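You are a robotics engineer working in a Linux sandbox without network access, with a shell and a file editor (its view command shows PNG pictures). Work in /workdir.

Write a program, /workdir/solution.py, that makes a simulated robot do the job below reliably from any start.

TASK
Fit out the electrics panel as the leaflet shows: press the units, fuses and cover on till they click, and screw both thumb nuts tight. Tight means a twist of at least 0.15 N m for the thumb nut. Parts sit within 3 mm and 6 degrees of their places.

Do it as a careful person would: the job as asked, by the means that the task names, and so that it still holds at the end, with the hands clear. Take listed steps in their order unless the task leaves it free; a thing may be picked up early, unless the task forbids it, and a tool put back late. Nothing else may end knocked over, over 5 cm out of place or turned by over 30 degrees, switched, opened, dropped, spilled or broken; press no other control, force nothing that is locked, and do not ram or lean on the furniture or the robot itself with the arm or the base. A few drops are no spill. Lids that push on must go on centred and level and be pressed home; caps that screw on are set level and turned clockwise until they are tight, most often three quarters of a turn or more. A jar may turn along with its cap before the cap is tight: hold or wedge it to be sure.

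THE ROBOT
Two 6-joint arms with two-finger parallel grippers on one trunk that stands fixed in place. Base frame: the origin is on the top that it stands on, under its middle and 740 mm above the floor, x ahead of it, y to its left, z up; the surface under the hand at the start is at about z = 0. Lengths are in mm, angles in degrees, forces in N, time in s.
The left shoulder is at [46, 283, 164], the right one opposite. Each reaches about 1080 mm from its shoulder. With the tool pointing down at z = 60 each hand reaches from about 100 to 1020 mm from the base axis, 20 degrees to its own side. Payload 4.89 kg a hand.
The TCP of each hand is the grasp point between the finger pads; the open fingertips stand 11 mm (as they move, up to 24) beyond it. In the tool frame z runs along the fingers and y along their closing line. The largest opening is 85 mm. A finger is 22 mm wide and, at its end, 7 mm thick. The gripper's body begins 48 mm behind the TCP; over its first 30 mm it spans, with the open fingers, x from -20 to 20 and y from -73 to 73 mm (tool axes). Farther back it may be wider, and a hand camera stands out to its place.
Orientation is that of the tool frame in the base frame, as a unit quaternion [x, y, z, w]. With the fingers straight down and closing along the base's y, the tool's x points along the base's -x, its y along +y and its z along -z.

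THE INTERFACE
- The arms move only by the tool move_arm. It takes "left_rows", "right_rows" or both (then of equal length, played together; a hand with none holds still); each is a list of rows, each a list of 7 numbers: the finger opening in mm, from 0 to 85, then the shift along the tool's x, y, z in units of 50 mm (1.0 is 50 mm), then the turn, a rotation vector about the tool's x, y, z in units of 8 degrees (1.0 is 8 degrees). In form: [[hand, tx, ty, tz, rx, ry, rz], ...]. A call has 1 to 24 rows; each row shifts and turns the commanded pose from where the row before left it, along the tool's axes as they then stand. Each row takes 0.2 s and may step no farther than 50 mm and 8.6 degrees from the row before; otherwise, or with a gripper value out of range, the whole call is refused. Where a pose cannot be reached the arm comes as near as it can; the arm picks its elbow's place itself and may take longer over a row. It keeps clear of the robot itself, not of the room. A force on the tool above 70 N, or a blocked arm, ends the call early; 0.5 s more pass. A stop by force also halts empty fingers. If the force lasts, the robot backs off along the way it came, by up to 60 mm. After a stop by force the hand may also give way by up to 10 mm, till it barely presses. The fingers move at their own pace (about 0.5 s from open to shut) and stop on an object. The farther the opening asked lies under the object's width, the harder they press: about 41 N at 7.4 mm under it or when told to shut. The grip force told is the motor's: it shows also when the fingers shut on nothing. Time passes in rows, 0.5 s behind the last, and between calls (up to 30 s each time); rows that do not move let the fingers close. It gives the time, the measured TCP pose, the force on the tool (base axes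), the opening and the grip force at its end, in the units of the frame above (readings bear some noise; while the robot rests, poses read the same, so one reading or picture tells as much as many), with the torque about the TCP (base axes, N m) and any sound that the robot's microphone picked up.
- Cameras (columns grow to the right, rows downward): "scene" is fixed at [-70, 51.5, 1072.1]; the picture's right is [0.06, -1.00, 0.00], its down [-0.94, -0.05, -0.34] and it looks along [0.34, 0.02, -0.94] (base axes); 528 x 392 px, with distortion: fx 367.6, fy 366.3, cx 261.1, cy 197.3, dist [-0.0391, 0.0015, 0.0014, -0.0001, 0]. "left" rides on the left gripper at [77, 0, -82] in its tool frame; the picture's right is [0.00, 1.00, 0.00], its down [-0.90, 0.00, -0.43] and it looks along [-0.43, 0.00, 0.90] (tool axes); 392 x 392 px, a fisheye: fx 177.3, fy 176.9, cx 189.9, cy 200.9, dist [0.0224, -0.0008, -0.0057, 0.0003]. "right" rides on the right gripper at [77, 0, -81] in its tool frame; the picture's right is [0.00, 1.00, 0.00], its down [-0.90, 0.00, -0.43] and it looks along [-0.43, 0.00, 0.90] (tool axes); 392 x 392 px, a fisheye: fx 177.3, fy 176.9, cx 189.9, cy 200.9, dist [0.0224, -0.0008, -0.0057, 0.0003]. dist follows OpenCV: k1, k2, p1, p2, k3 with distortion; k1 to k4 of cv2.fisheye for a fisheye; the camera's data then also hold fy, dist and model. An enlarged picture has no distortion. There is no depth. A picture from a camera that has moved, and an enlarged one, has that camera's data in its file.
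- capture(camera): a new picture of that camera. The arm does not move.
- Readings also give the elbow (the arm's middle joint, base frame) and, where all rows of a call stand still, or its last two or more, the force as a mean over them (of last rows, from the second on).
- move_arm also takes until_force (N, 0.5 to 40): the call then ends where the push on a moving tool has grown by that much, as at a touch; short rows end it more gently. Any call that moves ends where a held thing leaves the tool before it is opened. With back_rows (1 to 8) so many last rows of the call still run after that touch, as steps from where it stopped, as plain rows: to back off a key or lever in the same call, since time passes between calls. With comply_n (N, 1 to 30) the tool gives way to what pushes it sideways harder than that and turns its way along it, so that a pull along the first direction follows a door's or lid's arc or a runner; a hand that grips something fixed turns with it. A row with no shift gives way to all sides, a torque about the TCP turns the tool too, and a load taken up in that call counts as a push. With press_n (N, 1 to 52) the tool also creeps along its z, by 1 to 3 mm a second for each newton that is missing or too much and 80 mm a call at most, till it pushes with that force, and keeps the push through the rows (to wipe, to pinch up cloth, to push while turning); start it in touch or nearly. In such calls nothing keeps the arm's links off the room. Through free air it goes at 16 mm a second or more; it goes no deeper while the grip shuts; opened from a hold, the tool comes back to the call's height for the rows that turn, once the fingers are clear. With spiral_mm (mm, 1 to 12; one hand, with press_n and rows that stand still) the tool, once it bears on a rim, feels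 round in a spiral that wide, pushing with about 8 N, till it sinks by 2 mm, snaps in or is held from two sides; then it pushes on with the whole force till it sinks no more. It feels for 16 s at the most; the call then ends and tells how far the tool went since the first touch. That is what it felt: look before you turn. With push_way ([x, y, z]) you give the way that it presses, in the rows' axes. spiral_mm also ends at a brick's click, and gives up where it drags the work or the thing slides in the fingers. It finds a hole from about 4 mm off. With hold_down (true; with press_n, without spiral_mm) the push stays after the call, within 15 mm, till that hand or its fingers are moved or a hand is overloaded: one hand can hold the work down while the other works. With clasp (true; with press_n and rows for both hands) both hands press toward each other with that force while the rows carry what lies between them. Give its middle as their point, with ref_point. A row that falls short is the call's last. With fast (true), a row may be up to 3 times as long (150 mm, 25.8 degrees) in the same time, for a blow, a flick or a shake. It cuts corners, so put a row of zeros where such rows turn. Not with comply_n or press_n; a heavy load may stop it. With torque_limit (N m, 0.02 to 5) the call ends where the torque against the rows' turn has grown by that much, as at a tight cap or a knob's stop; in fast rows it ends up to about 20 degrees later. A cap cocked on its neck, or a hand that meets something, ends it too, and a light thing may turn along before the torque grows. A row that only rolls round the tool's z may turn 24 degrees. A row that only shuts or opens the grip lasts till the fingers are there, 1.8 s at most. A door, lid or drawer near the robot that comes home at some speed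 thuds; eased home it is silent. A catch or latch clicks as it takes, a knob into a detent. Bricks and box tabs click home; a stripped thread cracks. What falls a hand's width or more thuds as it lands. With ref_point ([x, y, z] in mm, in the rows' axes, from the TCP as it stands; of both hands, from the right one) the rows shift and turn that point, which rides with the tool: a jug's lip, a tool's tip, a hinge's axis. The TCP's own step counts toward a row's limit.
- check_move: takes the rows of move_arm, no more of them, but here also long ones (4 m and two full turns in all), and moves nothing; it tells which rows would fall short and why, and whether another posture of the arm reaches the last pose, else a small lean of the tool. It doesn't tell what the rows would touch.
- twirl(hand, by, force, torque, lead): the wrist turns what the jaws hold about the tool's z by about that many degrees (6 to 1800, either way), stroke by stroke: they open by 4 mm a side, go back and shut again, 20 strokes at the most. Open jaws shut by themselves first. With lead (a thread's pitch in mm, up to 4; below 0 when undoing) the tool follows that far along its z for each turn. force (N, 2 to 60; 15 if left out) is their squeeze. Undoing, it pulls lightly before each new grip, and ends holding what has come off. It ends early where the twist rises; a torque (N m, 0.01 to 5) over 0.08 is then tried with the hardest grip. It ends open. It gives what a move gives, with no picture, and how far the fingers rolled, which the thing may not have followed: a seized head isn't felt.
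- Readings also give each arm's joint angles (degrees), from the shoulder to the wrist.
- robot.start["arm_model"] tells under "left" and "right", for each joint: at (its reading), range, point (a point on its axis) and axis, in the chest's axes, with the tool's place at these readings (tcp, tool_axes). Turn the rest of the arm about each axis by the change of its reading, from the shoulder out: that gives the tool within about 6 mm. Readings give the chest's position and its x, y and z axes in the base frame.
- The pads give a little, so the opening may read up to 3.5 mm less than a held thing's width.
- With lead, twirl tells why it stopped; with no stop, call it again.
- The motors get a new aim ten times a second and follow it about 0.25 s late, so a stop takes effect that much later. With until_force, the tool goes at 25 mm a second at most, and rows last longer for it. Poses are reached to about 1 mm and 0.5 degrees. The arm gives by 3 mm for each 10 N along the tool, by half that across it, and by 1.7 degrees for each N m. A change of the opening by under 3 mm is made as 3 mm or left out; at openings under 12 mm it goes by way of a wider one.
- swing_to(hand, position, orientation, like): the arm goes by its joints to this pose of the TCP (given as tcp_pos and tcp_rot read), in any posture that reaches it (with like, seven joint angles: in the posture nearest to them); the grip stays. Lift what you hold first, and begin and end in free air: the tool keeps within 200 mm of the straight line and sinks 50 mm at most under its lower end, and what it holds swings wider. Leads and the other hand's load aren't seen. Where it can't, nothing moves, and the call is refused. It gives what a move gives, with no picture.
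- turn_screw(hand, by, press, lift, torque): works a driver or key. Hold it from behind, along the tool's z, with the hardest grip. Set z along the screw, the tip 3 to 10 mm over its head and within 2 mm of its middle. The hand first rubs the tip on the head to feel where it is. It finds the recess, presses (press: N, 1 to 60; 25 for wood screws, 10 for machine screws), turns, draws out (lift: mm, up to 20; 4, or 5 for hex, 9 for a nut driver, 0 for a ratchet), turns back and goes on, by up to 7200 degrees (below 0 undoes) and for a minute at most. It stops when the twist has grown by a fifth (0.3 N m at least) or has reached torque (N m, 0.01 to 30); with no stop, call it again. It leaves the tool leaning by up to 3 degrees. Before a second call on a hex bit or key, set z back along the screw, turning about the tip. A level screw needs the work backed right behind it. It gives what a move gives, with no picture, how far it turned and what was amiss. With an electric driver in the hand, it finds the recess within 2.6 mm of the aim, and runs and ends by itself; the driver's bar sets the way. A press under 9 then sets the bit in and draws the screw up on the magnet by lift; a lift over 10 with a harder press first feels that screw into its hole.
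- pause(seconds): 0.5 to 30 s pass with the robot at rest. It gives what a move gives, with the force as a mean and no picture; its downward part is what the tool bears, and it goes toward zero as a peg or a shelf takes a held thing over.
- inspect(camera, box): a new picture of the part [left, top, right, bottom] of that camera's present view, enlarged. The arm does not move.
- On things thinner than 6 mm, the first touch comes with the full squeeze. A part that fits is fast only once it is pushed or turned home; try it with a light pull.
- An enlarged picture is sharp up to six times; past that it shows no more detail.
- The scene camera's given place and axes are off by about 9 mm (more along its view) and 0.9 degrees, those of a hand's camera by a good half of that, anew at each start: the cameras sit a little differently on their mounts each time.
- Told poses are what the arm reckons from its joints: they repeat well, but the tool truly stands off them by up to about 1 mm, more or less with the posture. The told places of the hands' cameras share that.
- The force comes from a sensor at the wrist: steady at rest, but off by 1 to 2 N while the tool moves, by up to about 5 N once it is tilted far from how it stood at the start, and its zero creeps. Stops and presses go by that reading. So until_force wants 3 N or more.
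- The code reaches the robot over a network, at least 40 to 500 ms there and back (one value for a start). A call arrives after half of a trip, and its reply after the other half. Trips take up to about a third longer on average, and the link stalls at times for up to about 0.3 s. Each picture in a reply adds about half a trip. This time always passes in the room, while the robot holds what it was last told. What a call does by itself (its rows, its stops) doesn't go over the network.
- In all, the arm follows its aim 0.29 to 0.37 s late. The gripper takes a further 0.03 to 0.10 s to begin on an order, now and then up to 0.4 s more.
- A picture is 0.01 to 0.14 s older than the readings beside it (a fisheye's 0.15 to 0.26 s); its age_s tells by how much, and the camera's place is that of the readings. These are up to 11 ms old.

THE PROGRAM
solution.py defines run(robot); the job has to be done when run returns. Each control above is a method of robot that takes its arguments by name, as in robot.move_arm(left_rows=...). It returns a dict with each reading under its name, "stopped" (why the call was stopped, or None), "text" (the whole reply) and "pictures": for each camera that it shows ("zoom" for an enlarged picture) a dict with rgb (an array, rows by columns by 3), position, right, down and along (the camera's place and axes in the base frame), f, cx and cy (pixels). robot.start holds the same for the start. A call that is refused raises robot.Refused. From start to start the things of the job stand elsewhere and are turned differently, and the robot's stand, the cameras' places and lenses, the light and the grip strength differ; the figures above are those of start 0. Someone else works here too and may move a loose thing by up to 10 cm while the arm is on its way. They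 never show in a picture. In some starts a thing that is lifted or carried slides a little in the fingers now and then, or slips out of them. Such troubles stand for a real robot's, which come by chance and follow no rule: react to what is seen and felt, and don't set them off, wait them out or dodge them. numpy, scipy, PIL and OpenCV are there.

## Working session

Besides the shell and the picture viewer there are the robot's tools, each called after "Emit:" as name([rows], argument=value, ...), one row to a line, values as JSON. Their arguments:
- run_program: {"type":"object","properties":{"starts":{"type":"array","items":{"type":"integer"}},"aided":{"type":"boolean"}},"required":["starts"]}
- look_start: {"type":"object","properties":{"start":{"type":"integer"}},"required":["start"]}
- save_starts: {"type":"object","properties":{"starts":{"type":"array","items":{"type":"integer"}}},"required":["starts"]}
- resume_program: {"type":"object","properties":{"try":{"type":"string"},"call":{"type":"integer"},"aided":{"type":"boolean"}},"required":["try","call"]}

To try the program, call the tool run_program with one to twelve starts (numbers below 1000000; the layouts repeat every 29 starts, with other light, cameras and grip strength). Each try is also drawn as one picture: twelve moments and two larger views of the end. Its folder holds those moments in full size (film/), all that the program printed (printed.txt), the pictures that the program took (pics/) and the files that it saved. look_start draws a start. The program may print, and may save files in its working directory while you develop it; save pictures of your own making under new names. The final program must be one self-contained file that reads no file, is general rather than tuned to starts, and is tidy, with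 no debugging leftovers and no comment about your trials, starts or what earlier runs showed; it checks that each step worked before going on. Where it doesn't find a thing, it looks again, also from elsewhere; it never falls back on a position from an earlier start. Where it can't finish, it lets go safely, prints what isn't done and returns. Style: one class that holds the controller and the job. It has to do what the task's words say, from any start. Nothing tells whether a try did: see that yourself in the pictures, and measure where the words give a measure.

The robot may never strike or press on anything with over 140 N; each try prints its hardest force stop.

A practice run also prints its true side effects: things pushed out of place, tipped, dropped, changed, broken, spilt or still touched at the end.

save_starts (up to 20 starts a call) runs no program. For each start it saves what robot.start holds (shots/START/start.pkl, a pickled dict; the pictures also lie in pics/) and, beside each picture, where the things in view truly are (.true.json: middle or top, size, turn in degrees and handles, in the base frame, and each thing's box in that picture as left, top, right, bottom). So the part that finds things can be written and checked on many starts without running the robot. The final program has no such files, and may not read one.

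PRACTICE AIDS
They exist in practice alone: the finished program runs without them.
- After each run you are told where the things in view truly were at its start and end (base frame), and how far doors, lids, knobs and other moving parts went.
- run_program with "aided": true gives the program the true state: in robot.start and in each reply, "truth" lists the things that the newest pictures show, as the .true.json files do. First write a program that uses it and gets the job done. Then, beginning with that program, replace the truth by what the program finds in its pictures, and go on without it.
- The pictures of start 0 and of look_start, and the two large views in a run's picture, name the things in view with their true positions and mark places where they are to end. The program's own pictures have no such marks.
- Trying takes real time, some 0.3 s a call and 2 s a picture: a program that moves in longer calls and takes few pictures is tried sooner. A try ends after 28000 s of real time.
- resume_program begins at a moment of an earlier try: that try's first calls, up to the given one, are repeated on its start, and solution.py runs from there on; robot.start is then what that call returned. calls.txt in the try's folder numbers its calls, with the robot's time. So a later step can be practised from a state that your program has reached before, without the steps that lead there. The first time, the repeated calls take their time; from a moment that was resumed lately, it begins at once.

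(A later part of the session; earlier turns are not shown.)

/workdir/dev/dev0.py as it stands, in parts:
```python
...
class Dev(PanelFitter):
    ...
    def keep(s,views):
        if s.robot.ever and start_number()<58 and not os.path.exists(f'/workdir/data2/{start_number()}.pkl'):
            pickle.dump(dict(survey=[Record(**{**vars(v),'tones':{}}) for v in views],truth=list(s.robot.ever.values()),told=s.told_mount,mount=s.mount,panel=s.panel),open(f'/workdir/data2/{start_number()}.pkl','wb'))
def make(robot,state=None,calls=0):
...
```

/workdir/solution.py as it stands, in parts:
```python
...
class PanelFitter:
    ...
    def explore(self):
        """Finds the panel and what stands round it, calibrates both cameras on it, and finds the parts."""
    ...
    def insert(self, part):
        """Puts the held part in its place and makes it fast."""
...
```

Emit:
run_program(starts=[101,107,113,116,119,125,134])

```text
start 101: the program ran to its end; ended at 2201 s after 1119 calls; force stops 0; side effects: none; picture: runs/054_start101/film.png
truly, at the start (base frame, mm): bike battery middle [441.0, 276.0, 58.0], turned 84.0 degrees; battery clamp bar middle [348.0, 217.0, 26.0], turned -90.0 degrees; thumb nut middle [217.0, 69.0, 19.0], turned 28.0 degrees; thumb nut middle [204.0, 335.0, 10.0], turned 19.0 degrees; red blade fuse middle [142.0, 293.0, 3.0], turned -151.0 degrees; blue blade fuse middle [158.0, 368.0, 3.0], turned 75.0 degrees; yellow blade fuse middle [221.0, -131.0, 15.0], turned 39.0 degrees; green blade fuse middle [131.0, 49.0, 3.0], turned 118.0 degrees; fuse cover middle [128.0, -201.0, 13.0], turned -54.0 degrees; ignition unit middle [481.0, -312.0, 24.0], turned 166.0 degrees; finned regulator middle [357.0, -435.0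, 18.0], turned 170.0 degrees; starter relay middle [368.0, -302.0, 26.0], turned 7.0 degrees; flasher can middle [374.0, -368.0, 27.0], turned -103.0 degrees; electrics leaflet middle [633.0, 13.0, 133.0], turned -90.0 degrees; electrics panel middle [363.0, -45.0, 76.0], turned -90.0 degrees; electrics board middle [343.0, -45.0, 11.0], turned -90.0 degrees
truly, at the end (base frame, mm): bike battery middle [441.0, 276.0, 58.0], turned 84.0 degrees; battery clamp bar middle [348.0, 217.0, 26.0], turned -90.0 degrees; thumb nut middle [217.0, 69.0, 19.0], turned 28.0 degrees; thumb nut middle [204.0, 335.0, 10.0], turned 19.0 degrees; red blade fuse middle [142.0, 293.0, 3.0], turned -151.0 degrees; blue blade fuse middle [158.0, 368.0, 3.0], turned 75.0 degrees; yellow blade fuse middle [221.0, -131.0, 15.0], turned 39.0 degrees; fuse cover middle [128.0, -201.0, 13.0], turned -54.0 degrees; ignition unit middle [421.0, -130.0, 61.0], turned -90.0 degrees; finned regulator middle [357.0, -435.0, 18.0], turned 170.0 degrees; starter relay middle [368.0, -302.0, 26.0], turned 7.0 degrees; flasher can middle [372.0, -368.0, 27.0], turned 176.0 degrees; blue work shirt middle [351.0, 493.0, 48.0], its own corners (two of the hem, then the upper outer ends) [[342.0, 587.0, 8.0], [370.0, 483.0, 6.0], [220.0, 573.0, 16.0], [410.0, 563.0, 5.0]], the middle of its top edge [318.0, 382.0, 8.0], 12% lying open; orange washing basket middle [328.0, 485.0, 43.0], turned -90.0 degrees
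regulator: it is nowhere to be seen
regulator: it is nowhere to be seen
regulator: it is nowhere to be seen
regulator: it is nowhere to be seen
regulator: it is nowhere to be seen
regulator: it is nowhere to be seen
regulator: it is nowhere to be seen
regulator: it is nowhere to be seen
regulator: it is nowhere to be seen
regulator: it is nowhere to be seen
regulator: it is nowhere to be seen
regulator: it is nowhere to be seen
regulator: it is nowhere to be seen
regulator: it is nowhere to be seen
Not done: regulator, flasher, relay, red fuse, blue fuse, yellow fuse, green fuse, cover, battery, clamp bar, thumb nut, thumb nut

start 107: the program ran to its end; ended at 1751 s after 820 calls; force stops 0; side effects: none; picture: runs/054_start107/film.png
truly, at the start (base frame, mm): bike battery middle [423.0, 237.0, 58.0], turned 56.0 degrees; battery clamp bar middle [348.0, 217.0, 26.0], turned -90.0 degrees; thumb nut middle [253.0, 138.0, 19.0], turned -43.0 degrees; thumb nut middle [219.0, -27.0, 19.0], turned -100.0 degrees; red blade fuse middle [128.0, 263.0, 3.0], turned 133.0 degrees; blue blade fuse middle [178.0, -45.0, 3.0], turned -71.0 degrees; yellow blade fuse middle [157.0, 298.0, 3.0], turned 95.0 degrees; green blade fuse middle [212.0, 97.0, 15.0], turned 162.0 degrees; fuse cover middle [124.0, -209.0, 13.0], turned 35.0 degrees; ignition unit middle [468.0, -316.0, 24.0], turned 75.0 degrees; finned regulator middle [394.0, -327.0, 25.0], turned -73.0 degrees; starter relay middle [388.0, -256.0, 26.0], turned 31.0 degrees; flasher can middle [342.0, -475.0, 15.0], turned -54.0 degrees; electrics leaflet middle [628.0, -74.0, 133.0], turned -89.0 degrees; electrics panel middle [363.0, -45.0, 76.0], turned -90.0 degrees
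truly, at the end (base frame, mm): bike battery middle [412.0, 10.0, 77.0], turned -90.0 degrees; battery clamp bar middle [412.0, 10.0, 121.0], turned -90.0 degrees; thumb nut middle [413.0, -61.0, 132.0], turned 158.0 degrees; thumb nut middle [413.0, 81.0, 132.0], turned -173.0 degrees; red blade fuse middle [315.0, 63.0, 49.0], turned 90.0 degrees; blue blade fuse middle [315.0, 39.0, 49.0], turned 90.0 degrees; yellow blade fuse middle [315.0, 15.0, 49.0], turned 90.0 degrees; green blade fuse middle [315.0, -9.0, 49.0], turned 90.0 degrees; fuse cover middle [315.0, 27.0, 51.0], turned 90.0 degrees; ignition unit middle [421.0, -130.0, 61.0], turned -90.0 degrees; finned regulator middle [367.0, -130.0, 57.0], turned -90.0 degrees; starter relay middle [311.0, -85.0, 54.0], turned 0.0 degrees; flasher can middle [311.0, -150.0, 57.0], turned 90.0 degrees; blue work shirt middle [323.0, 489.0, 45.0], its own corners (two of the hem, then the upper outer ends) [[306.0, 584.0, 8.0], [344.0, 482.0, 6.0], [182.0, 553.0, 16.0], [380.0, 568.0, 5.0]], the middle of its top edge [300.0, 374.0, 7.0], 12% lying open; orange washing basket middle [307.0, 481.0, 43.0], turned -84.0 degrees
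The panel is fitted out.

start 113: the program ran to its end; ended at 1842 s after 874 calls; force stops 0; side effects: none; picture: runs/054_start113/film.png
truly, at the start (base frame, mm): bike battery middle [518.0, 300.0, 55.0], turned -40.0 degrees; battery clamp bar middle [348.0, 267.0, 26.0], turned -90.0 degrees; thumb nut middle [168.0, 101.0, 7.0], turned 112.0 degrees; thumb nut middle [143.0, 288.0, 7.0], turned -158.0 degrees; red blade fuse middle [160.0, 3.0, 3.0], turned -57.0 degrees; blue blade fuse middle [169.0, 204.0, 3.0], turned -88.0 degrees; yellow blade fuse middle [228.0, 28.0, 15.0], turned -64.0 degrees; green blade fuse middle [175.0, -14.0, 3.0], turned 4.0 degrees; fuse cover middle [125.0, -161.0, 13.0], turned 134.0 degrees; ignition unit middle [491.0, -281.0, 24.0], turned -150.0 degrees; finned regulator middle [409.0, -323.0, 34.0], turned 16.0 degrees; starter relay middle [374.0, -249.0, 26.0], turned 54.0 degrees; flasher can middle [527.0, -324.0, 15.0], turned 9.0 degrees; electrics leaflet middle [621.0, -19.0, 133.0], turned -92.0 degrees; electrics panel middle [363.0, 5.0, 76.0], turned -90.0 degrees; electrics board middle [343.0, 5.0, 11.0], turned -90.0 degrees
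truly, at the end (base frame, mm): bike battery middle [413.0, 60.0, 77.0], turned -90.0 degrees; battery clamp bar middle [413.0, 60.0, 121.0], turned -90.0 degrees; thumb nut middle [413.0, 131.0, 132.0], turned 60.0 degrees; thumb nut middle [413.0, -11.0, 132.0], turned 129.0 degrees; red blade fuse middle [315.0, 113.0, 49.0], turned -90.0 degrees; blue blade fuse middle [314.0, 89.0, 49.0], turned 90.0 degrees; yellow blade fuse middle [315.0, 65.0, 49.0], turned -90.0 degrees; green blade fuse middle [315.0, 41.0, 49.0], turned 90.0 degrees; fuse cover middle [315.0, 77.0, 51.0], turned -90.0 degrees; ignition unit middle [421.0, -80.0, 61.0], turned -90.0 degrees; finned regulator middle [367.0, -80.0, 57.0], turned 90.0 degrees; starter relay middle [311.0, -35.0, 54.0], turned 90.0 degrees; flasher can middle [311.0, -100.0, 57.0], turned -90.0 degrees; blue work shirt middle [360.0, 548.0, 48.0], its own corners (two of the hem, then the upper outer ends) [[347.0, 641.0, 8.0], [380.0, 538.0, 6.0], [226.0, 620.0, 16.0], [416.0, 620.0, 5.0]], the middle of its top edge [333.0, 435.0, 8.0], 12% lying open; orange washing basket middle [338.0, 538.0, 43.0], turned -87.0 degrees
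relay: it is no longer where it was
relay: the right hand was stopped: stopped in row 9 (right hand): the held thing left the tool; the commanded pose is now the measured one
The panel is fitted out.

start 116: the program ran to its end; ended at 1969 s after 837 calls; force stops 0; side effects: none; picture: runs/054_start116/film.png
truly, at the start (base frame, mm): bike battery middle [459.0, 393.0, 58.0], turned -16.0 degrees; battery clamp bar middle [348.0, 317.0, 26.0], turned -90.0 degrees; thumb nut middle [171.0, 259.0, 7.0], turned 170.0 degrees; thumb nut middle [139.0, 91.0, 7.0], turned 60.0 degrees; red blade fuse middle [145.0, 300.0, 3.0], turned 62.0 degrees; blue blade fuse middle [194.0, 308.0, 15.0], turned 20.0 degrees; yellow blade fuse middle [110.0, 14.0, 3.0], turned 157.0 degrees; green blade fuse middle [240.0, 440.0, 3.0], turned -130.0 degrees; fuse cover middle [233.0, -210.0, 25.0], turned -90.0 degrees; ignition unit middle [448.0, -214.0, 38.0], turned 41.0 degrees; finned regulator middle [399.0, -291.0, 25.0], turned 117.0 degrees; starter relay middle [463.0, -129.0, 26.0], turned -142.0 degrees; flasher can middle [463.0, -339.0, 22.0], turned -75.0 degrees; electrics leaflet middle [617.0, 52.0, 133.0], turned -88.0 degrees; blue work shirt middle [430.0, 588.0, 48.0], its own corners (two of the hem, then the upper outer ends) [[428.0, 682.0, 8.0], [448.0, 576.0, 6.0], [305.0, 675.0, 16.0], [494.0, 653.0, 5.0]], the middle of its top edge [390.0, 479.0, 8.0], 12% lying open; orange washing basket middle [407.0, 581.0, 43.0], turned -94.0 degrees
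truly, at the end (base frame, mm): bike battery middle [412.0, 111.0, 78.0], turned -90.0 degrees; battery clamp bar middle [413.0, 111.0, 121.0], turned -90.0 degrees; thumb nut middle [413.0, 181.0, 132.0], turned -104.0 degrees; thumb nut middle [413.0, 39.0, 132.0], turned 118.0 degrees; fuse cover middle [315.0, 127.0, 51.0], turned -90.0 degrees; ignition unit middle [421.0, -30.0, 61.0], turned -90.0 degrees; finned regulator middle [367.0, -30.0, 57.0], turned 90.0 degrees; starter relay middle [311.0, 15.0, 54.0], turned -90.0 degrees; flasher can middle [311.0, -50.0, 57.0], turned 90.0 degrees; blue work shirt middle [430.0, 588.0, 48.0], its own corners (two of the hem, then the upper outer ends) [[428.0, 682.0, 8.0], [448.0, 576.0, 6.0], [305.0, 675.0, 16.0], [494.0, 653.0, 5.0]], the middle of its top edge [390.0, 479.0, 8.0], 12% lying open; orange washing basket middle [407.0, 581.0, 43.0], turned -94.0 degrees
flasher: the left hand falls short
The panel is fitted out.

start 119: the program ran to its end; ended at 2184 s after 897 calls; force stops 0; side effects: none; picture: runs/054_start119/film.png
truly, at the start (base frame, mm): bike battery middle [434.0, 143.0, 58.0], turned 134.0 degrees; battery clamp bar middle [348.0, 117.0, 26.0], turned -90.0 degrees; thumb nut middle [248.0, 237.0, 11.0], turned -174.0 degrees; thumb nut middle [142.0, 236.0, 7.0], turned -25.0 degrees; red blade fuse middle [226.0, -34.0, 15.0], turned 29.0 degrees; blue blade fuse middle [290.0, 139.0, 15.0], turned -23.0 degrees; yellow blade fuse middle [217.0, -199.0, 15.0], turned 91.0 degrees; green blade fuse middle [166.0, 91.0, 3.0], turned -85.0 degrees; fuse cover middle [233.0, -410.0, 25.0], turned -90.0 degrees; ignition unit middle [438.0, -370.0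, 39.0], turned -90.0 degrees; finned regulator middle [514.0, -437.0, 21.0], turned 153.0 degrees; starter relay middle [377.0, -397.0, 26.0], turned -91.0 degrees; flasher can middle [349.0, -509.0, 27.0], turned -163.0 degrees; electrics leaflet middle [617.0, -162.0, 133.0], turned -90.0 degrees; electrics panel middle [363.0, -145.0, 76.0], turned -90.0 degrees; electrics board middle [343.0, -145.0, 11.0], turned -90.0 degrees
truly, at the end (base frame, mm): bike battery middle [412.0, -90.0, 77.0], turned -90.0 degrees; battery clamp bar middle [413.0, -89.0, 121.0], turned -90.0 degrees; thumb nut middle [413.0, -161.0, 132.0], turned 167.0 degrees; thumb nut middle [413.0, -19.0, 132.0], turned -24.0 degrees; red blade fuse middle [315.0, -37.0, 49.0], turned -90.0 degrees; blue blade fuse middle [314.0, -61.0, 49.0], turned -90.0 degrees; yellow blade fuse middle [314.0, -85.0, 49.0], turned -90.0 degrees; green blade fuse middle [315.0, -109.0, 49.0], turned 90.0 degrees; fuse cover middle [315.0, -73.0, 51.0], turned 90.0 degrees; ignition unit middle [421.0, -230.0, 61.0], turned 90.0 degrees; finned regulator middle [367.0, -230.0, 57.0], turned -90.0 degrees; starter relay middle [311.0, -185.0, 54.0], turned 0.0 degrees; flasher can middle [311.0, -250.0, 57.0], turned -90.0 degrees; blue work shirt middle [372.0, 390.0, 48.0], its own corners (two of the hem, then the upper outer ends) [[358.0, 483.0, 8.0], [392.0, 380.0, 6.0], [237.0, 461.0, 16.0], [428.0, 463.0, 5.0]], the middle of its top edge [346.0, 277.0, 8.0], 12% lying open; orange washing basket middle [350.0, 380.0, 43.0], turned -87.0 degrees
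flasher: it was not made out from close by
relay: it was not made out from close by
relay: it was not made out from close by
The panel is fitted out.

start 125: the program ran to its end; ended at 2048 s after 988 calls; force stops 0; side effects: none; picture: runs/054_start125/film.png
truly, at the start (base frame, mm): bike battery middle [429.0, 243.0, 58.0], turned -176.0 degrees; battery clamp bar middle [298.0, 217.0, 26.0], turned -90.0 degrees; thumb nut middle [185.0, 31.0, 19.0], turned 13.0 degrees; thumb nut middle [180.0, 320.0, 19.0], turned 81.0 degrees; red blade fuse middle [126.0, 200.0, 3.0], turned 7.0 degrees; blue blade fuse middle [209.0, 232.0, 15.0], turned 14.0 degrees; green blade fuse middle [149.0, 35.0, 15.0], turned -10.0 degrees; fuse cover middle [230.0, -227.0, 25.0], turned -8.0 degrees; ignition unit middle [437.0, -245.0, 24.0], turned 2.0 degrees; finned regulator middle [461.0, -342.0, 21.0], turned -135.0 degrees; starter relay middle [338.0, -292.0, 26.0], turned -29.0 degrees; flasher can middle [331.0, -385.0, 27.0], turned -67.0 degrees; electrics leaflet middle [576.0, -14.0, 133.0], turned -92.0 degrees; electrics panel middle [313.0, -45.0, 76.0], turned -90.0 degrees
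truly, at the end (base frame, mm): bike battery middle [363.0, 10.0, 77.0], turned -91.0 degrees; battery clamp bar middle [363.0, 10.0, 121.0], turned -90.0 degrees; thumb nut middle [363.0, 81.0, 132.0], turned -155.0 degrees; thumb nut middle [363.0, -61.0, 132.0], turned -70.0 degrees; red blade fuse middle [265.0, 63.0, 49.0], turned 90.0 degrees; blue blade fuse middle [265.0, 39.0, 49.0], turned -89.0 degrees; green blade fuse middle [266.0, -9.0, 49.0], turned -90.0 degrees; fuse cover middle [265.0, 27.0, 51.0], turned -90.0 degrees; ignition unit middle [371.0, -130.0, 61.0], turned -90.0 degrees; finned regulator middle [317.0, -130.0, 57.0], turned 90.0 degrees; starter relay middle [261.0, -85.0, 54.0], turned 0.0 degrees; flasher can middle [261.0, -150.0, 57.0], turned -90.0 degrees; blue work shirt middle [375.0, 494.0, 48.0], its own corners (two of the hem, then the upper outer ends) [[364.0, 588.0, 8.0], [395.0, 484.0, 6.0], [242.0, 570.0, 16.0], [433.0, 566.0, 5.0]], the middle of its top edge [345.0, 382.0, 8.0], 12% lying open; orange washing basket middle [353.0, 486.0, 43.0], turned -88.0 degrees
flasher: it was not made out from close by
relay: it was not made out from close by
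The panel is fitted out.

start 134: the program ran to its end; ended at 1675 s after 788 calls; force stops 0; side effects: none; picture: runs/054_start134/film.png
truly, at the start (base frame, mm): bike battery middle [527.0, 260.0, 54.0], turned 142.0 degrees; battery clamp bar middle [348.0, 217.0, 26.0], turned -90.0 degrees; thumb nut middle [241.0, 338.0, 7.0], turned 132.0 degrees; thumb nut middle [131.0, 111.0, 7.0], turned 150.0 degrees; red blade fuse middle [232.0, 37.0, 15.0], turned 98.0 degrees; blue blade fuse middle [173.0, 4.0, 10.0], turned -107.0 degrees; yellow blade fuse middle [159.0, 367.0, 3.0], turned 137.0 degrees; green blade fuse middle [299.0, 130.0, 15.0], turned 59.0 degrees; fuse cover middle [233.0, -310.0, 25.0], turned -90.0 degrees; ignition unit middle [394.0, -264.0, 24.0], turned -89.0 degrees; finned regulator middle [399.0, -426.0, 22.0], turned 100.0 degrees; starter relay middle [488.0, -263.0, 26.0], turned -44.0 degrees; flasher can middle [315.0, -309.0, 27.0], turned 110.0 degrees; electrics leaflet middle [622.0, -44.0, 133.0], turned -89.0 degrees; blue work shirt middle [453.0, 469.0, 48.0], its own corners (two of the hem, then the upper outer ends) [[444.0, 563.0, 8.0], [472.0, 458.0, 6.0], [322.0, 547.0, 16.0], [512.0, 539.0, 5.0]], the middle of its top edge [421.0, 357.0, 8.0], 12% lying open; orange washing basket middle [431.0, 461.0, 43.0], turned -90.0 degrees
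truly, at the end (base frame, mm): bike battery middle [412.0, 11.0, 77.0], turned -90.0 degrees; battery clamp bar middle [413.0, 10.0, 121.0], turned -90.0 degrees; thumb nut middle [413.0, 81.0, 132.0], turned 153.0 degrees; thumb nut middle [413.0, -61.0, 132.0], turned -112.0 degrees; green blade fuse middle [315.0, -9.0, 49.0], turned 90.0 degrees; fuse cover middle [315.0, 27.0, 51.0], turned 90.0 degrees; ignition unit middle [421.0, -130.0, 61.0], turned 90.0 degrees; finned regulator middle [367.0, -130.0, 57.0], turned 90.0 degrees; starter relay middle [311.0, -85.0, 54.0], turned -90.0 degrees; flasher can middle [311.0, -150.0, 57.0], turned -90.0 degrees; blue work shirt middle [453.0, 469.0, 48.0], its own corners (two of the hem, then the upper outer ends) [[444.0, 563.0, 8.0], [472.0, 458.0, 6.0], [322.0, 547.0, 16.0], [512.0, 539.0, 5.0]], the middle of its top edge [421.0, 357.0, 8.0], 12% lying open; orange washing basket middle [431.0, 461.0, 43.0], turned -90.0 degrees
clamp bar: it did not go in
The panel is fitted out.
```

```bash
cd /workdir/dev; sort -k1 -n /tmp/mem.txt | tail -2; ls /workdir/runs/054_start101/pics | head -50 | tr '\n' ' '; python - <<'EOF'
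import cv2,glob,numpy as np
fs=sorted(glob.glob('/workdir/runs/054_start101/pics/*_zoom.png'),key=lambda f:int(f.split('/')[-1].split('_')[0]))
ims=[cv2.resize(cv2.imread(f),(420,420),interpolation=cv2.INTER_AREA) for f in fs[6:12]]
cv2.imwrite('/tmp/a.png',np.vstack([np.hstack(ims[:3]),np.hstack(ims[3:])]))
EOF
cat t_spot2.py
```

```text
450 442 440 440 402 376 372 
450 444 442 440 440 422 417 
000_left.json 000_left.png 000_right.json 000_right.png 000_scene.json 000_scene.png 003_zoom.json 003_zoom.png 004_zoom.json 004_zoom.png 007_zoom.json 007_zoom.png 008_zoom.json 008_zoom.png 010_zoom.json 010_zoom.png 011_zoom.json 011_zoom.png 015_zoom.json 015_zoom.png 016_zoom.json 016_zoom.png 019_zoom.json 019_zoom.png 020_zoom.json 020_zoom.png 022_zoom.json 022_zoom.png 023_zoom.json 023_zoom.png 026_zoom.json 026_zoom.png 027_zoom.json 027_zoom.png 031_zoom.json 031_zoom.png 032_zoom.json 032_zoom.png 035_zoom.json 035_zoom.png 036_zoom.json 036_zoom.png 038_zoom.json 038_zoom.png 039_zoom.json 039_zoom.png 042_zoom.json 042_zoom.png 043_zoom.json 043_zoom.png from devutil import *
G=load(); globals().update(G); np.set_printoptions(suppress=True,precision=1,linewidth=200); Q={}
class J(PanelFitter):
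    def note_spot(s,part,q): part.q=q
for n in map(int,sys.argv[1:]):
    D,j=offline2(G,n); j.__class__=J; V=[v for v in D['survey'] if v.f>150]
    for v in V: v.fresh=None
    j.place_fixtures(V,between(j.panel['left'],j.panel['right'],.5))
    j.spot_parts(V)
    for p in j.parts:
        ts=[t for t in D['truth'] if kind(t)==p.name]; dist=lambda T:min(np.linalg.norm(T[:3,3]-t['centre']) for t in ts)
        if p.pose is None or dist(p.pose)>max(6,p.radius*.4): print(n,p.name,p.pose is not None and round(dist(p.pose)),round(p.q,2))
        else: Q.setdefault(p.name,[]).append(p.q)
print(' '.join(f'{k[:7]} {min(v):.2f}/{np.median(v):.2f}' for k,v in Q.items()))
```

View /tmp/a.png

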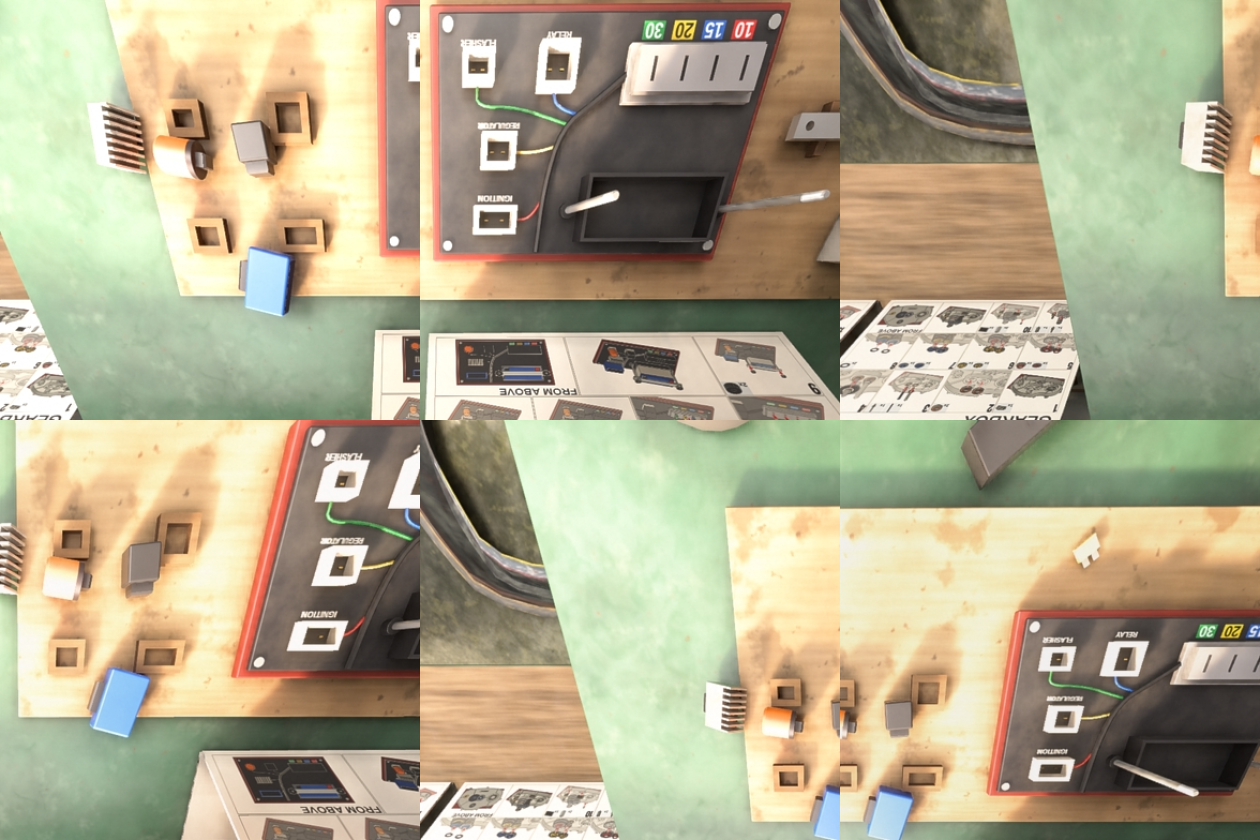

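Emit:
save_starts(starts=[101,200,201,202,203,204,205,206,207,208,209,210,211,212,213,214,215,216,217,218])

```text
shots/101: start.pkl, pics/000_scene.true.json, pics/000_right.true.json, pics/000_left.true.json
shots/200: start.pkl, pics/000_scene.true.json, pics/000_right.true.json, pics/000_left.true.json
shots/201: start.pkl, pics/000_scene.true.json, pics/000_right.true.json, pics/000_left.true.json
shots/202: start.pkl, pics/000_scene.true.json, pics/000_right.true.json, pics/000_left.true.json
shots/203: start.pkl, pics/000_scene.true.json, pics/000_right.true.json, pics/000_left.true.json
shots/204: start.pkl, pics/000_scene.true.json, pics/000_right.true.json, pics/000_left.true.json
shots/205: start.pkl, pics/000_scene.true.json, pics/000_right.true.json, pics/000_left.true.json
shots/206: start.pkl, pics/000_scene.true.json, pics/000_right.true.json, pics/000_left.true.json
shots/207: start.pkl, pics/000_scene.true.json, pics/000_right.true.json, pics/000_left.true.json
shots/208: start.pkl, pics/000_scene.true.json, pics/000_right.true.json, pics/000_left.true.json
shots/209: start.pkl, pics/000_scene.true.json, pics/000_right.true.json, pics/000_left.true.json
shots/210: start.pkl, pics/000_scene.true.json, pics/000_right.true.json, pics/000_left.true.json
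shots/211: start.pkl, pics/000_scene.true.json, pics/000_right.true.json, pics/000_left.true.json
shots/212: start.pkl, pics/000_scene.true.json, pics/000_right.true.json, pics/000_left.true.json
shots/213: start.pkl, pics/000_scene.true.json, pics/000_right.true.json, pics/000_left.true.json
shots/214: start.pkl, pics/000_scene.true.json, pics/000_right.true.json, pics/000_left.true.json
shots/215: start.pkl, pics/000_scene.true.json, pics/000_right.true.json, pics/000_left.true.json
shots/216: start.pkl, pics/000_scene.true.json, pics/000_right.true.json, pics/000_left.true.json
shots/217: start.pkl, pics/000_scene.true.json, pics/000_right.true.json, pics/000_left.true.json
shots/218: start.pkl, pics/000_scene.true.json, pics/000_right.true.json, pics/000_left.true.json
```

```bash
cd /workdir/dev; ls /workdir/shots | wc -l; ls /workdir/data2 | tr '\n' ' '; ls *.py | tr '\n' ' '; cat devutil.py | head -70
```

```text
49
0.pkl 1.pkl 10.pkl 11.pkl 12.pkl 13.pkl 14.pkl 15.pkl 16.pkl 17.pkl 18.pkl 19.pkl 2.pkl 20.pkl 21.pkl 22.pkl 25.pkl 3.pkl 4.pkl 49.pkl 5.pkl 51.pkl 52.pkl 53.pkl 55.pkl 56.pkl 57.pkl 6.pkl 7.pkl 8.pkl 9.pkl ba0.py ba1.py build.py cmpv.py dev0.py devutil.py ed.py gather.py kin.py lib0.py lint.py mont.py ov.py panelfit.py safe1.py shapes0.py sheet.py stub.py stub_drop.py stub_drop2.py t1.py t_all.py t_arb.py t_c0.py t_c1.py t_c2.py t_c3.py t_c4.py t_c5.py t_c6.py t_cal.py t_cmp.py t_col0.py t_dims.py t_ev.py t_fix.py t_fix2.py t_flip.py t_fx.py t_grip.py t_grip2.py t_guard.py t_guard2.py t_guard3.py t_init.py t_label.py t_leaf.py t_leaf2.py t_map.py t_one.py t_ortho.py t_pad.py t_plan.py t_prof.py t_q.py t_q2.py t_search.py t_show.py t_show2.py t_spot.py t_spot2.py t_stand.py t_stud.py t_train.py t_train2.py t_tray.py t_tri.py t_view.py truth.py wrap.py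 x_arm.py x_drag.py x_rough.py import sys,pickle,glob,os,time,json
os.environ.setdefault('OMP_NUM_THREADS','1')
sys.path.insert(0,'/workdir/dev')
def source(names=()):
    return ''.join(open(f).read() for f in sorted(glob.glob('/workdir/dev/src/*.py')) if not names or f.split('/')[-1][0] in names)
def load(*names):
    import linecache
    s=source(names); g={'__name__':'sol'}; fn='<sol%s>'%''.join(names)
    linecache.cache[fn]=(len(s),None,s.splitlines(True),fn)
    exec(compile(s,fn,'exec'),g); g.pop('__name__')
    return g
def start_number(): return int(os.getcwd().split('start')[-1].split('_')[0])
def truth_of(n):
    T={}
    for c in ['scene','left','right']:
        for t in json.load(open(f'/workdir/shots/{n%29}/pics/000_{c}.true.json'))['things']:
            if 'centre' in t: T[(t['name'],tuple(t['centre']))]=t
    return list(T.values())
class Spy:
    """wraps the robot and keeps the newest truth"""
    def __init__(s,robot): s.r=robot; s.start=robot.start; s.Refused=robot.Refused; s.truth=None; s.calls=0; s.ever={}
    def __getattr__(s,k):
        f=getattr(s.r,k)
        def g(**a):
            r=f(**a); s.calls+=1
            if r.get('truth'):
                s.truth=r['truth']; L=s.truth['things'] if isinstance(s.truth,dict) else s.truth
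                for t in L:
                    if any(k in t['name'] for k in ('basket','board','leaflet')) and 'centre' in t:
                        o=s.ever.get((t['name'],))
                        if o and max(abs(a-b) for a,b in zip(o['centre'],t['centre']))>0.9: print(f"[{s.calls}] STOP moved",t['name'],o['centre'],t['centre'],file=open('log.txt','a'))
                    if 'centre' in t: s.ever[(t['name'],)+(tuple(round(c/40) for c in t['centre']) if 'nut' in t['name'] else ())]=t
            return r
        return g
def offline(g,n):
    import numpy as np
    D=pickle.load(open(f'/workdir/data/{n}.pkl','rb')); j=g['PanelFitter'].__new__(g['PanelFitter'])
    j.random=np.random.default_rng(0); j.told_mount=D['told']; j.mount=dict(D['told']); j.panel={}; j.parts=g['new_parts'](); j.fixtures={'room':g['ROOM']+g['STAND']}
    j.cast={h:g['colour_cast']([v for v in D['survey'] if v.hand==h]) for h in g['HANDS']}
    D['all']=D['survey']+[v for h in D['cal'] for p in D['cal'][h] for v in p]+[v for t,V in D['close'] for v in V]
    f=f'/workdir/data/cal{n}.pk'
    if os.path.exists(f) and g.get('CAL',True):
        j.mount,j.panel=pickle.load(open(f,'rb'))
        for v in D['all']: v.camera=v.tool@j.mount[v.hand]
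    return D,j
def offline2(g,n):
    import numpy as np
    if not os.path.exists(f'/workdir/data2/{n}.pkl'):
        D,j=offline(g,n); D['survey']=[v for v in D['survey'] if v.f>150]; return D,j
    D=pickle.load(open(f'/workdir/data2/{n}.pkl','rb')); j=g['PanelFitter'].__new__(g['PanelFitter'])
    j.random=np.random.default_rng(0); j.told_mount=D['told']; j.mount=D['mount']; j.panel=D['panel']; j.parts=g['new_parts'](); j.fixtures={'room':g['ROOM']+g['STAND']}
    j.cast={h:g['colour_cast']([v for v in D['survey'] if v.hand==h]) for h in g['HANDS']}
    return D,j
def starts(): return sorted(int(os.path.basename(f)[:-4]) for f in glob.glob('/workdir/data/*.pkl'))
def draw(g,items,v,k=2):
    import cv2,numpy as np
    im=cv2.resize(v.rgb,None,fx=k,fy=k,interpolation=cv2.INTER_CUBIC)
    for model,T in items:
        for p in g['visible_edges'](model,T,v).uv: cv2.circle(im,tuple(np.round(((p+.5)*k-.5)*16).astype(int)),10*k,(255,0,255),-1,cv2.LINE_AA,4)
    return im

def kind(t):
    n=t['name']
    for a,b in(('ignition','ignition unit'),('regulator','regulator'),('flasher','flasher'),('relay','relay'),('cover','cover'),('bike','battery'),('clamp','clamp bar'),('nut','thumb nut')):
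        if a in n: return b
    if 'blade' in n: return n.split()[0]+' fuse'
```

Emit:
save_starts(starts=[219,220,221,222,223,224,225,226,227,228,229,230,231,232,233,234,235,236,237,238])

```text
shots/219: start.pkl, pics/000_scene.true.json, pics/000_right.true.json, pics/000_left.true.json
shots/220: start.pkl, pics/000_scene.true.json, pics/000_right.true.json, pics/000_left.true.json
shots/221: start.pkl, pics/000_scene.true.json, pics/000_right.true.json, pics/000_left.true.json
shots/222: start.pkl, pics/000_scene.true.json, pics/000_right.true.json, pics/000_left.true.json
shots/223: start.pkl, pics/000_scene.true.json, pics/000_right.true.json, pics/000_left.true.json
shots/224: start.pkl, pics/000_scene.true.json, pics/000_right.true.json, pics/000_left.true.json
shots/225: start.pkl, pics/000_scene.true.json, pics/000_right.true.json, pics/000_left.true.json
shots/226: start.pkl, pics/000_scene.true.json, pics/000_right.true.json, pics/000_left.true.json
shots/227: start.pkl, pics/000_scene.true.json, pics/000_right.true.json, pics/000_left.true.json
shots/228: start.pkl, pics/000_scene.true.json, pics/000_right.true.json, pics/000_left.true.json
shots/229: start.pkl, pics/000_scene.true.json, pics/000_right.true.json, pics/000_left.true.json
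shots/230: start.pkl, pics/000_scene.true.json, pics/000_right.true.json, pics/000_left.true.json
shots/231: start.pkl, pics/000_scene.true.json, pics/000_right.true.json, pics/000_left.true.json
shots/232: start.pkl, pics/000_scene.true.json, pics/000_right.true.json, pics/000_left.true.json
shots/233: start.pkl, pics/000_scene.true.json, pics/000_right.true.json, pics/000_left.true.json
shots/234: start.pkl, pics/000_scene.true.json, pics/000_right.true.json, pics/000_left.true.json
shots/235: start.pkl, pics/000_scene.true.json, pics/000_right.true.json, pics/000_left.true.json
shots/236: start.pkl, pics/000_scene.true.json, pics/000_right.true.json, pics/000_left.true.json
shots/237: start.pkl, pics/000_scene.true.json, pics/000_right.true.json, pics/000_left.true.json
shots/238: start.pkl, pics/000_scene.true.json, pics/000_right.true.json, pics/000_left.true.json
```

Emit:
save_starts(starts=[239,240,241,242,243,244,245,246,247,248,249,250,251,252,253,254,255,256,257,258])

```text
shots/239: start.pkl, pics/000_scene.true.json, pics/000_right.true.json, pics/000_left.true.json
shots/240: start.pkl, pics/000_scene.true.json, pics/000_right.true.json, pics/000_left.true.json
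shots/241: start.pkl, pics/000_scene.true.json, pics/000_right.true.json, pics/000_left.true.json
shots/242: start.pkl, pics/000_scene.true.json, pics/000_right.true.json, pics/000_left.true.json
shots/243: start.pkl, pics/000_scene.true.json, pics/000_right.true.json, pics/000_left.true.json
shots/244: start.pkl, pics/000_scene.true.json, pics/000_right.true.json, pics/000_left.true.json
shots/245: start.pkl, pics/000_scene.true.json, pics/000_right.true.json, pics/000_left.true.json
shots/246: start.pkl, pics/000_scene.true.json, pics/000_right.true.json, pics/000_left.true.json
shots/247: start.pkl, pics/000_scene.true.json, pics/000_right.true.json, pics/000_left.true.json
shots/248: start.pkl, pics/000_scene.true.json, pics/000_right.true.json, pics/000_left.true.json
shots/249: start.pkl, pics/000_scene.true.json, pics/000_right.true.json, pics/000_left.true.json
shots/250: start.pkl, pics/000_scene.true.json, pics/000_right.true.json, pics/000_left.true.json
shots/251: start.pkl, pics/000_scene.true.json, pics/000_right.true.json, pics/000_left.true.json
shots/252: start.pkl, pics/000_scene.true.json, pics/000_right.true.json, pics/000_left.true.json
shots/253: start.pkl, pics/000_scene.true.json, pics/000_right.true.json, pics/000_left.true.json
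shots/254: start.pkl, pics/000_scene.true.json, pics/000_right.true.json, pics/000_left.true.json
shots/255: start.pkl, pics/000_scene.true.json, pics/000_right.true.json, pics/000_left.true.json
shots/256: start.pkl, pics/000_scene.true.json, pics/000_right.true.json, pics/000_left.true.json
shots/257: start.pkl, pics/000_scene.true.json, pics/000_right.true.json, pics/000_left.true.json
shots/258: start.pkl, pics/000_scene.true.json, pics/000_right.true.json, pics/000_left.true.json
```

Emit:
save_starts(starts=[259,260,261,262,263,264,265,266,267,268,269,270,271,272,273,274,275,276,277,278])

```text
shots/259: start.pkl, pics/000_scene.true.json, pics/000_right.true.json, pics/000_left.true.json
shots/260: start.pkl, pics/000_scene.true.json, pics/000_right.true.json, pics/000_left.true.json
shots/261: start.pkl, pics/000_scene.true.json, pics/000_right.true.json, pics/000_left.true.json
shots/262: start.pkl, pics/000_scene.true.json, pics/000_right.true.json, pics/000_left.true.json
shots/263: start.pkl, pics/000_scene.true.json, pics/000_right.true.json, pics/000_left.true.json
shots/264: start.pkl, pics/000_scene.true.json, pics/000_right.true.json, pics/000_left.true.json
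shots/265: start.pkl, pics/000_scene.true.json, pics/000_right.true.json, pics/000_left.true.json
shots/266: start.pkl, pics/000_scene.true.json, pics/000_right.true.json, pics/000_left.true.json
shots/267: start.pkl, pics/000_scene.true.json, pics/000_right.true.json, pics/000_left.true.json
shots/268: start.pkl, pics/000_scene.true.json, pics/000_right.true.json, pics/000_left.true.json
shots/269: start.pkl, pics/000_scene.true.json, pics/000_right.true.json, pics/000_left.true.json
shots/270: start.pkl, pics/000_scene.true.json, pics/000_right.true.json, pics/000_left.true.json
shots/271: start.pkl, pics/000_scene.true.json, pics/000_right.true.json, pics/000_left.true.json
shots/272: start.pkl, pics/000_scene.true.json, pics/000_right.true.json, pics/000_left.true.json
shots/273: start.pkl, pics/000_scene.true.json, pics/000_right.true.json, pics/000_left.true.json
shots/274: start.pkl, pics/000_scene.true.json, pics/000_right.true.json, pics/000_left.true.json
shots/275: start.pkl, pics/000_scene.true.json, pics/000_right.true.json, pics/000_left.true.json
shots/276: start.pkl, pics/000_scene.true.json, pics/000_right.true.json, pics/000_left.true.json
shots/277: start.pkl, pics/000_scene.true.json, pics/000_right.true.json, pics/000_left.true.json
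shots/278: start.pkl, pics/000_scene.true.json, pics/000_right.true.json, pics/000_left.true.json
```

Emit:
save_starts(starts=[279,280,281,282,283,284,285,286,287,288,289,290,291,292,293,294,295,296,297,298])

```text
shots/279: start.pkl, pics/000_scene.true.json, pics/000_right.true.json, pics/000_left.true.json
shots/280: start.pkl, pics/000_scene.true.json, pics/000_right.true.json, pics/000_left.true.json
shots/281: start.pkl, pics/000_scene.true.json, pics/000_right.true.json, pics/000_left.true.json
shots/282: start.pkl, pics/000_scene.true.json, pics/000_right.true.json, pics/000_left.true.json
shots/283: start.pkl, pics/000_scene.true.json, pics/000_right.true.json, pics/000_left.true.json
shots/284: start.pkl, pics/000_scene.true.json, pics/000_right.true.json, pics/000_left.true.json
shots/285: start.pkl, pics/000_scene.true.json, pics/000_right.true.json, pics/000_left.true.json
shots/286: start.pkl, pics/000_scene.true.json, pics/000_right.true.json, pics/000_left.true.json
shots/287: start.pkl, pics/000_scene.true.json, pics/000_right.true.json, pics/000_left.true.json
shots/288: start.pkl, pics/000_scene.true.json, pics/000_right.true.json, pics/000_left.true.json
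shots/289: start.pkl, pics/000_scene.true.json, pics/000_right.true.json, pics/000_left.true.json
shots/290: start.pkl, pics/000_scene.true.json, pics/000_right.true.json, pics/000_left.true.json
shots/291: start.pkl, pics/000_scene.true.json, pics/000_right.true.json, pics/000_left.true.json
shots/292: start.pkl, pics/000_scene.true.json, pics/000_right.true.json, pics/000_left.true.json
shots/293: start.pkl, pics/000_scene.true.json, pics/000_right.true.json, pics/000_left.true.json
shots/294: start.pkl, pics/000_scene.true.json, pics/000_right.true.json, pics/000_left.true.json
shots/295: start.pkl, pics/000_scene.true.json, pics/000_right.true.json, pics/000_left.true.json
shots/296: start.pkl, pics/000_scene.true.json, pics/000_right.true.json, pics/000_left.true.json
shots/297: start.pkl, pics/000_scene.true.json, pics/000_right.true.json, pics/000_left.true.json
shots/298: start.pkl, pics/000_scene.true.json, pics/000_right.true.json, pics/000_left.true.json
```

```bash
cd /workdir/dev; cat > t_light.py <<'EOF'
import pickle,glob,numpy as np,cv2
R=[]
for d in glob.glob('/workdir/shots/*'):
    n=int(d.split('/')[-1]); r=[n]
    for c in('scene','left','right'):
        im=cv2.imread(f'{d}/pics/000_{c}.png')[:,:,::-1].astype(float)
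        if c!='scene': im=im[:240,60:330]
        m=im.reshape(-1,3).mean(0); r+=[m.mean(),(im.max(2)>250).mean()*100,np.log(m[0]/m[2])*100,np.log(m[1]**2/m[0]/m[2])*50]
    R.append(r)
R=np.array(R); np.set_printoptions(precision=0,suppress=True,linewidth=200)
print(R[R[:,0]==101]); print(np.percentile(R[:,1:],[0,10,50,90,100],axis=0))
for name,v in dict(scene=R[:,1],sat=R[:,2],handsat=R[:,6]+R[:,10],L=R[:,5],Rr=R[:,9],warm=R[:,7]+R[:,11],green=R[:,8]+R[:,12]).items():
    o=np.argsort(v); print(name,'low',R[o[:6],0].astype(int),'high',R[o[::-1][:10],0].astype(int))
EOF
python t_light.py
```

```text
[[101. 124.  12.  14.   6. 104.   1.  22.   2. 127.   1.  26.   9.]]
[[ 73.   0.  -7.  -0.  54.   0.   4.  -3.  48.   0.  -4.   1.]
 [ 89.   0.  -2.   2.  65.   0.  10.   1.  95.   0.   5.   4.]
 [106.   1.   7.   4.  81.   0.  19.   3. 110.   1.  17.   6.]
 [126.   6.  15.   6.  98.   1.  31.   5. 130.   8.  26.   8.]
 [140.  14.  27.   8. 122.  13.  37.  10. 154.  25.  40.  13.]]
scene low [259 218  27 282 295 242] high [244 222  10 208 273 224  21 211 238 216]
sat low [298 207 223 270 237 282] high [ 28 101 211 222 208 294 271 238 201 279]
handsat low [219 274 277 233  13 205] high [294 241 276 248 267   0 201 270  14 275]
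L low [  5 227 221 204 231 234] high [241  17   0 201 246  10 287 226 280  22]
Rr low [293 274 284  25  28 218] high [276 248 294 267 229 214 213 210 244 270]
warm low [268 281 298 224 241 280] high [ 11 255 262 296  23  25 285  10   6 213]
green low [289 244 215 279  12 241] high [282 290 229 231 249 264 284   6 277 207]
```

```bash
cd /workdir/dev; cp /workdir/solution.py safe2.py; sed -i 's/ and start_number()<58 and / and /' dev0.py; cat > stub_explore.py <<'EOF'
import sys; sys.path.insert(0,'/workdir/dev')
from dev0 import *
def run(robot):
    j=make(robot)
    try: j.explore()
    except RuntimeError as e: print(e)
EOF
cp stub_explore.py /workdir/solution.py; df -h /workdir | tail -1
```

```text
/dev/vda        252G   12G   70G  15% /
```

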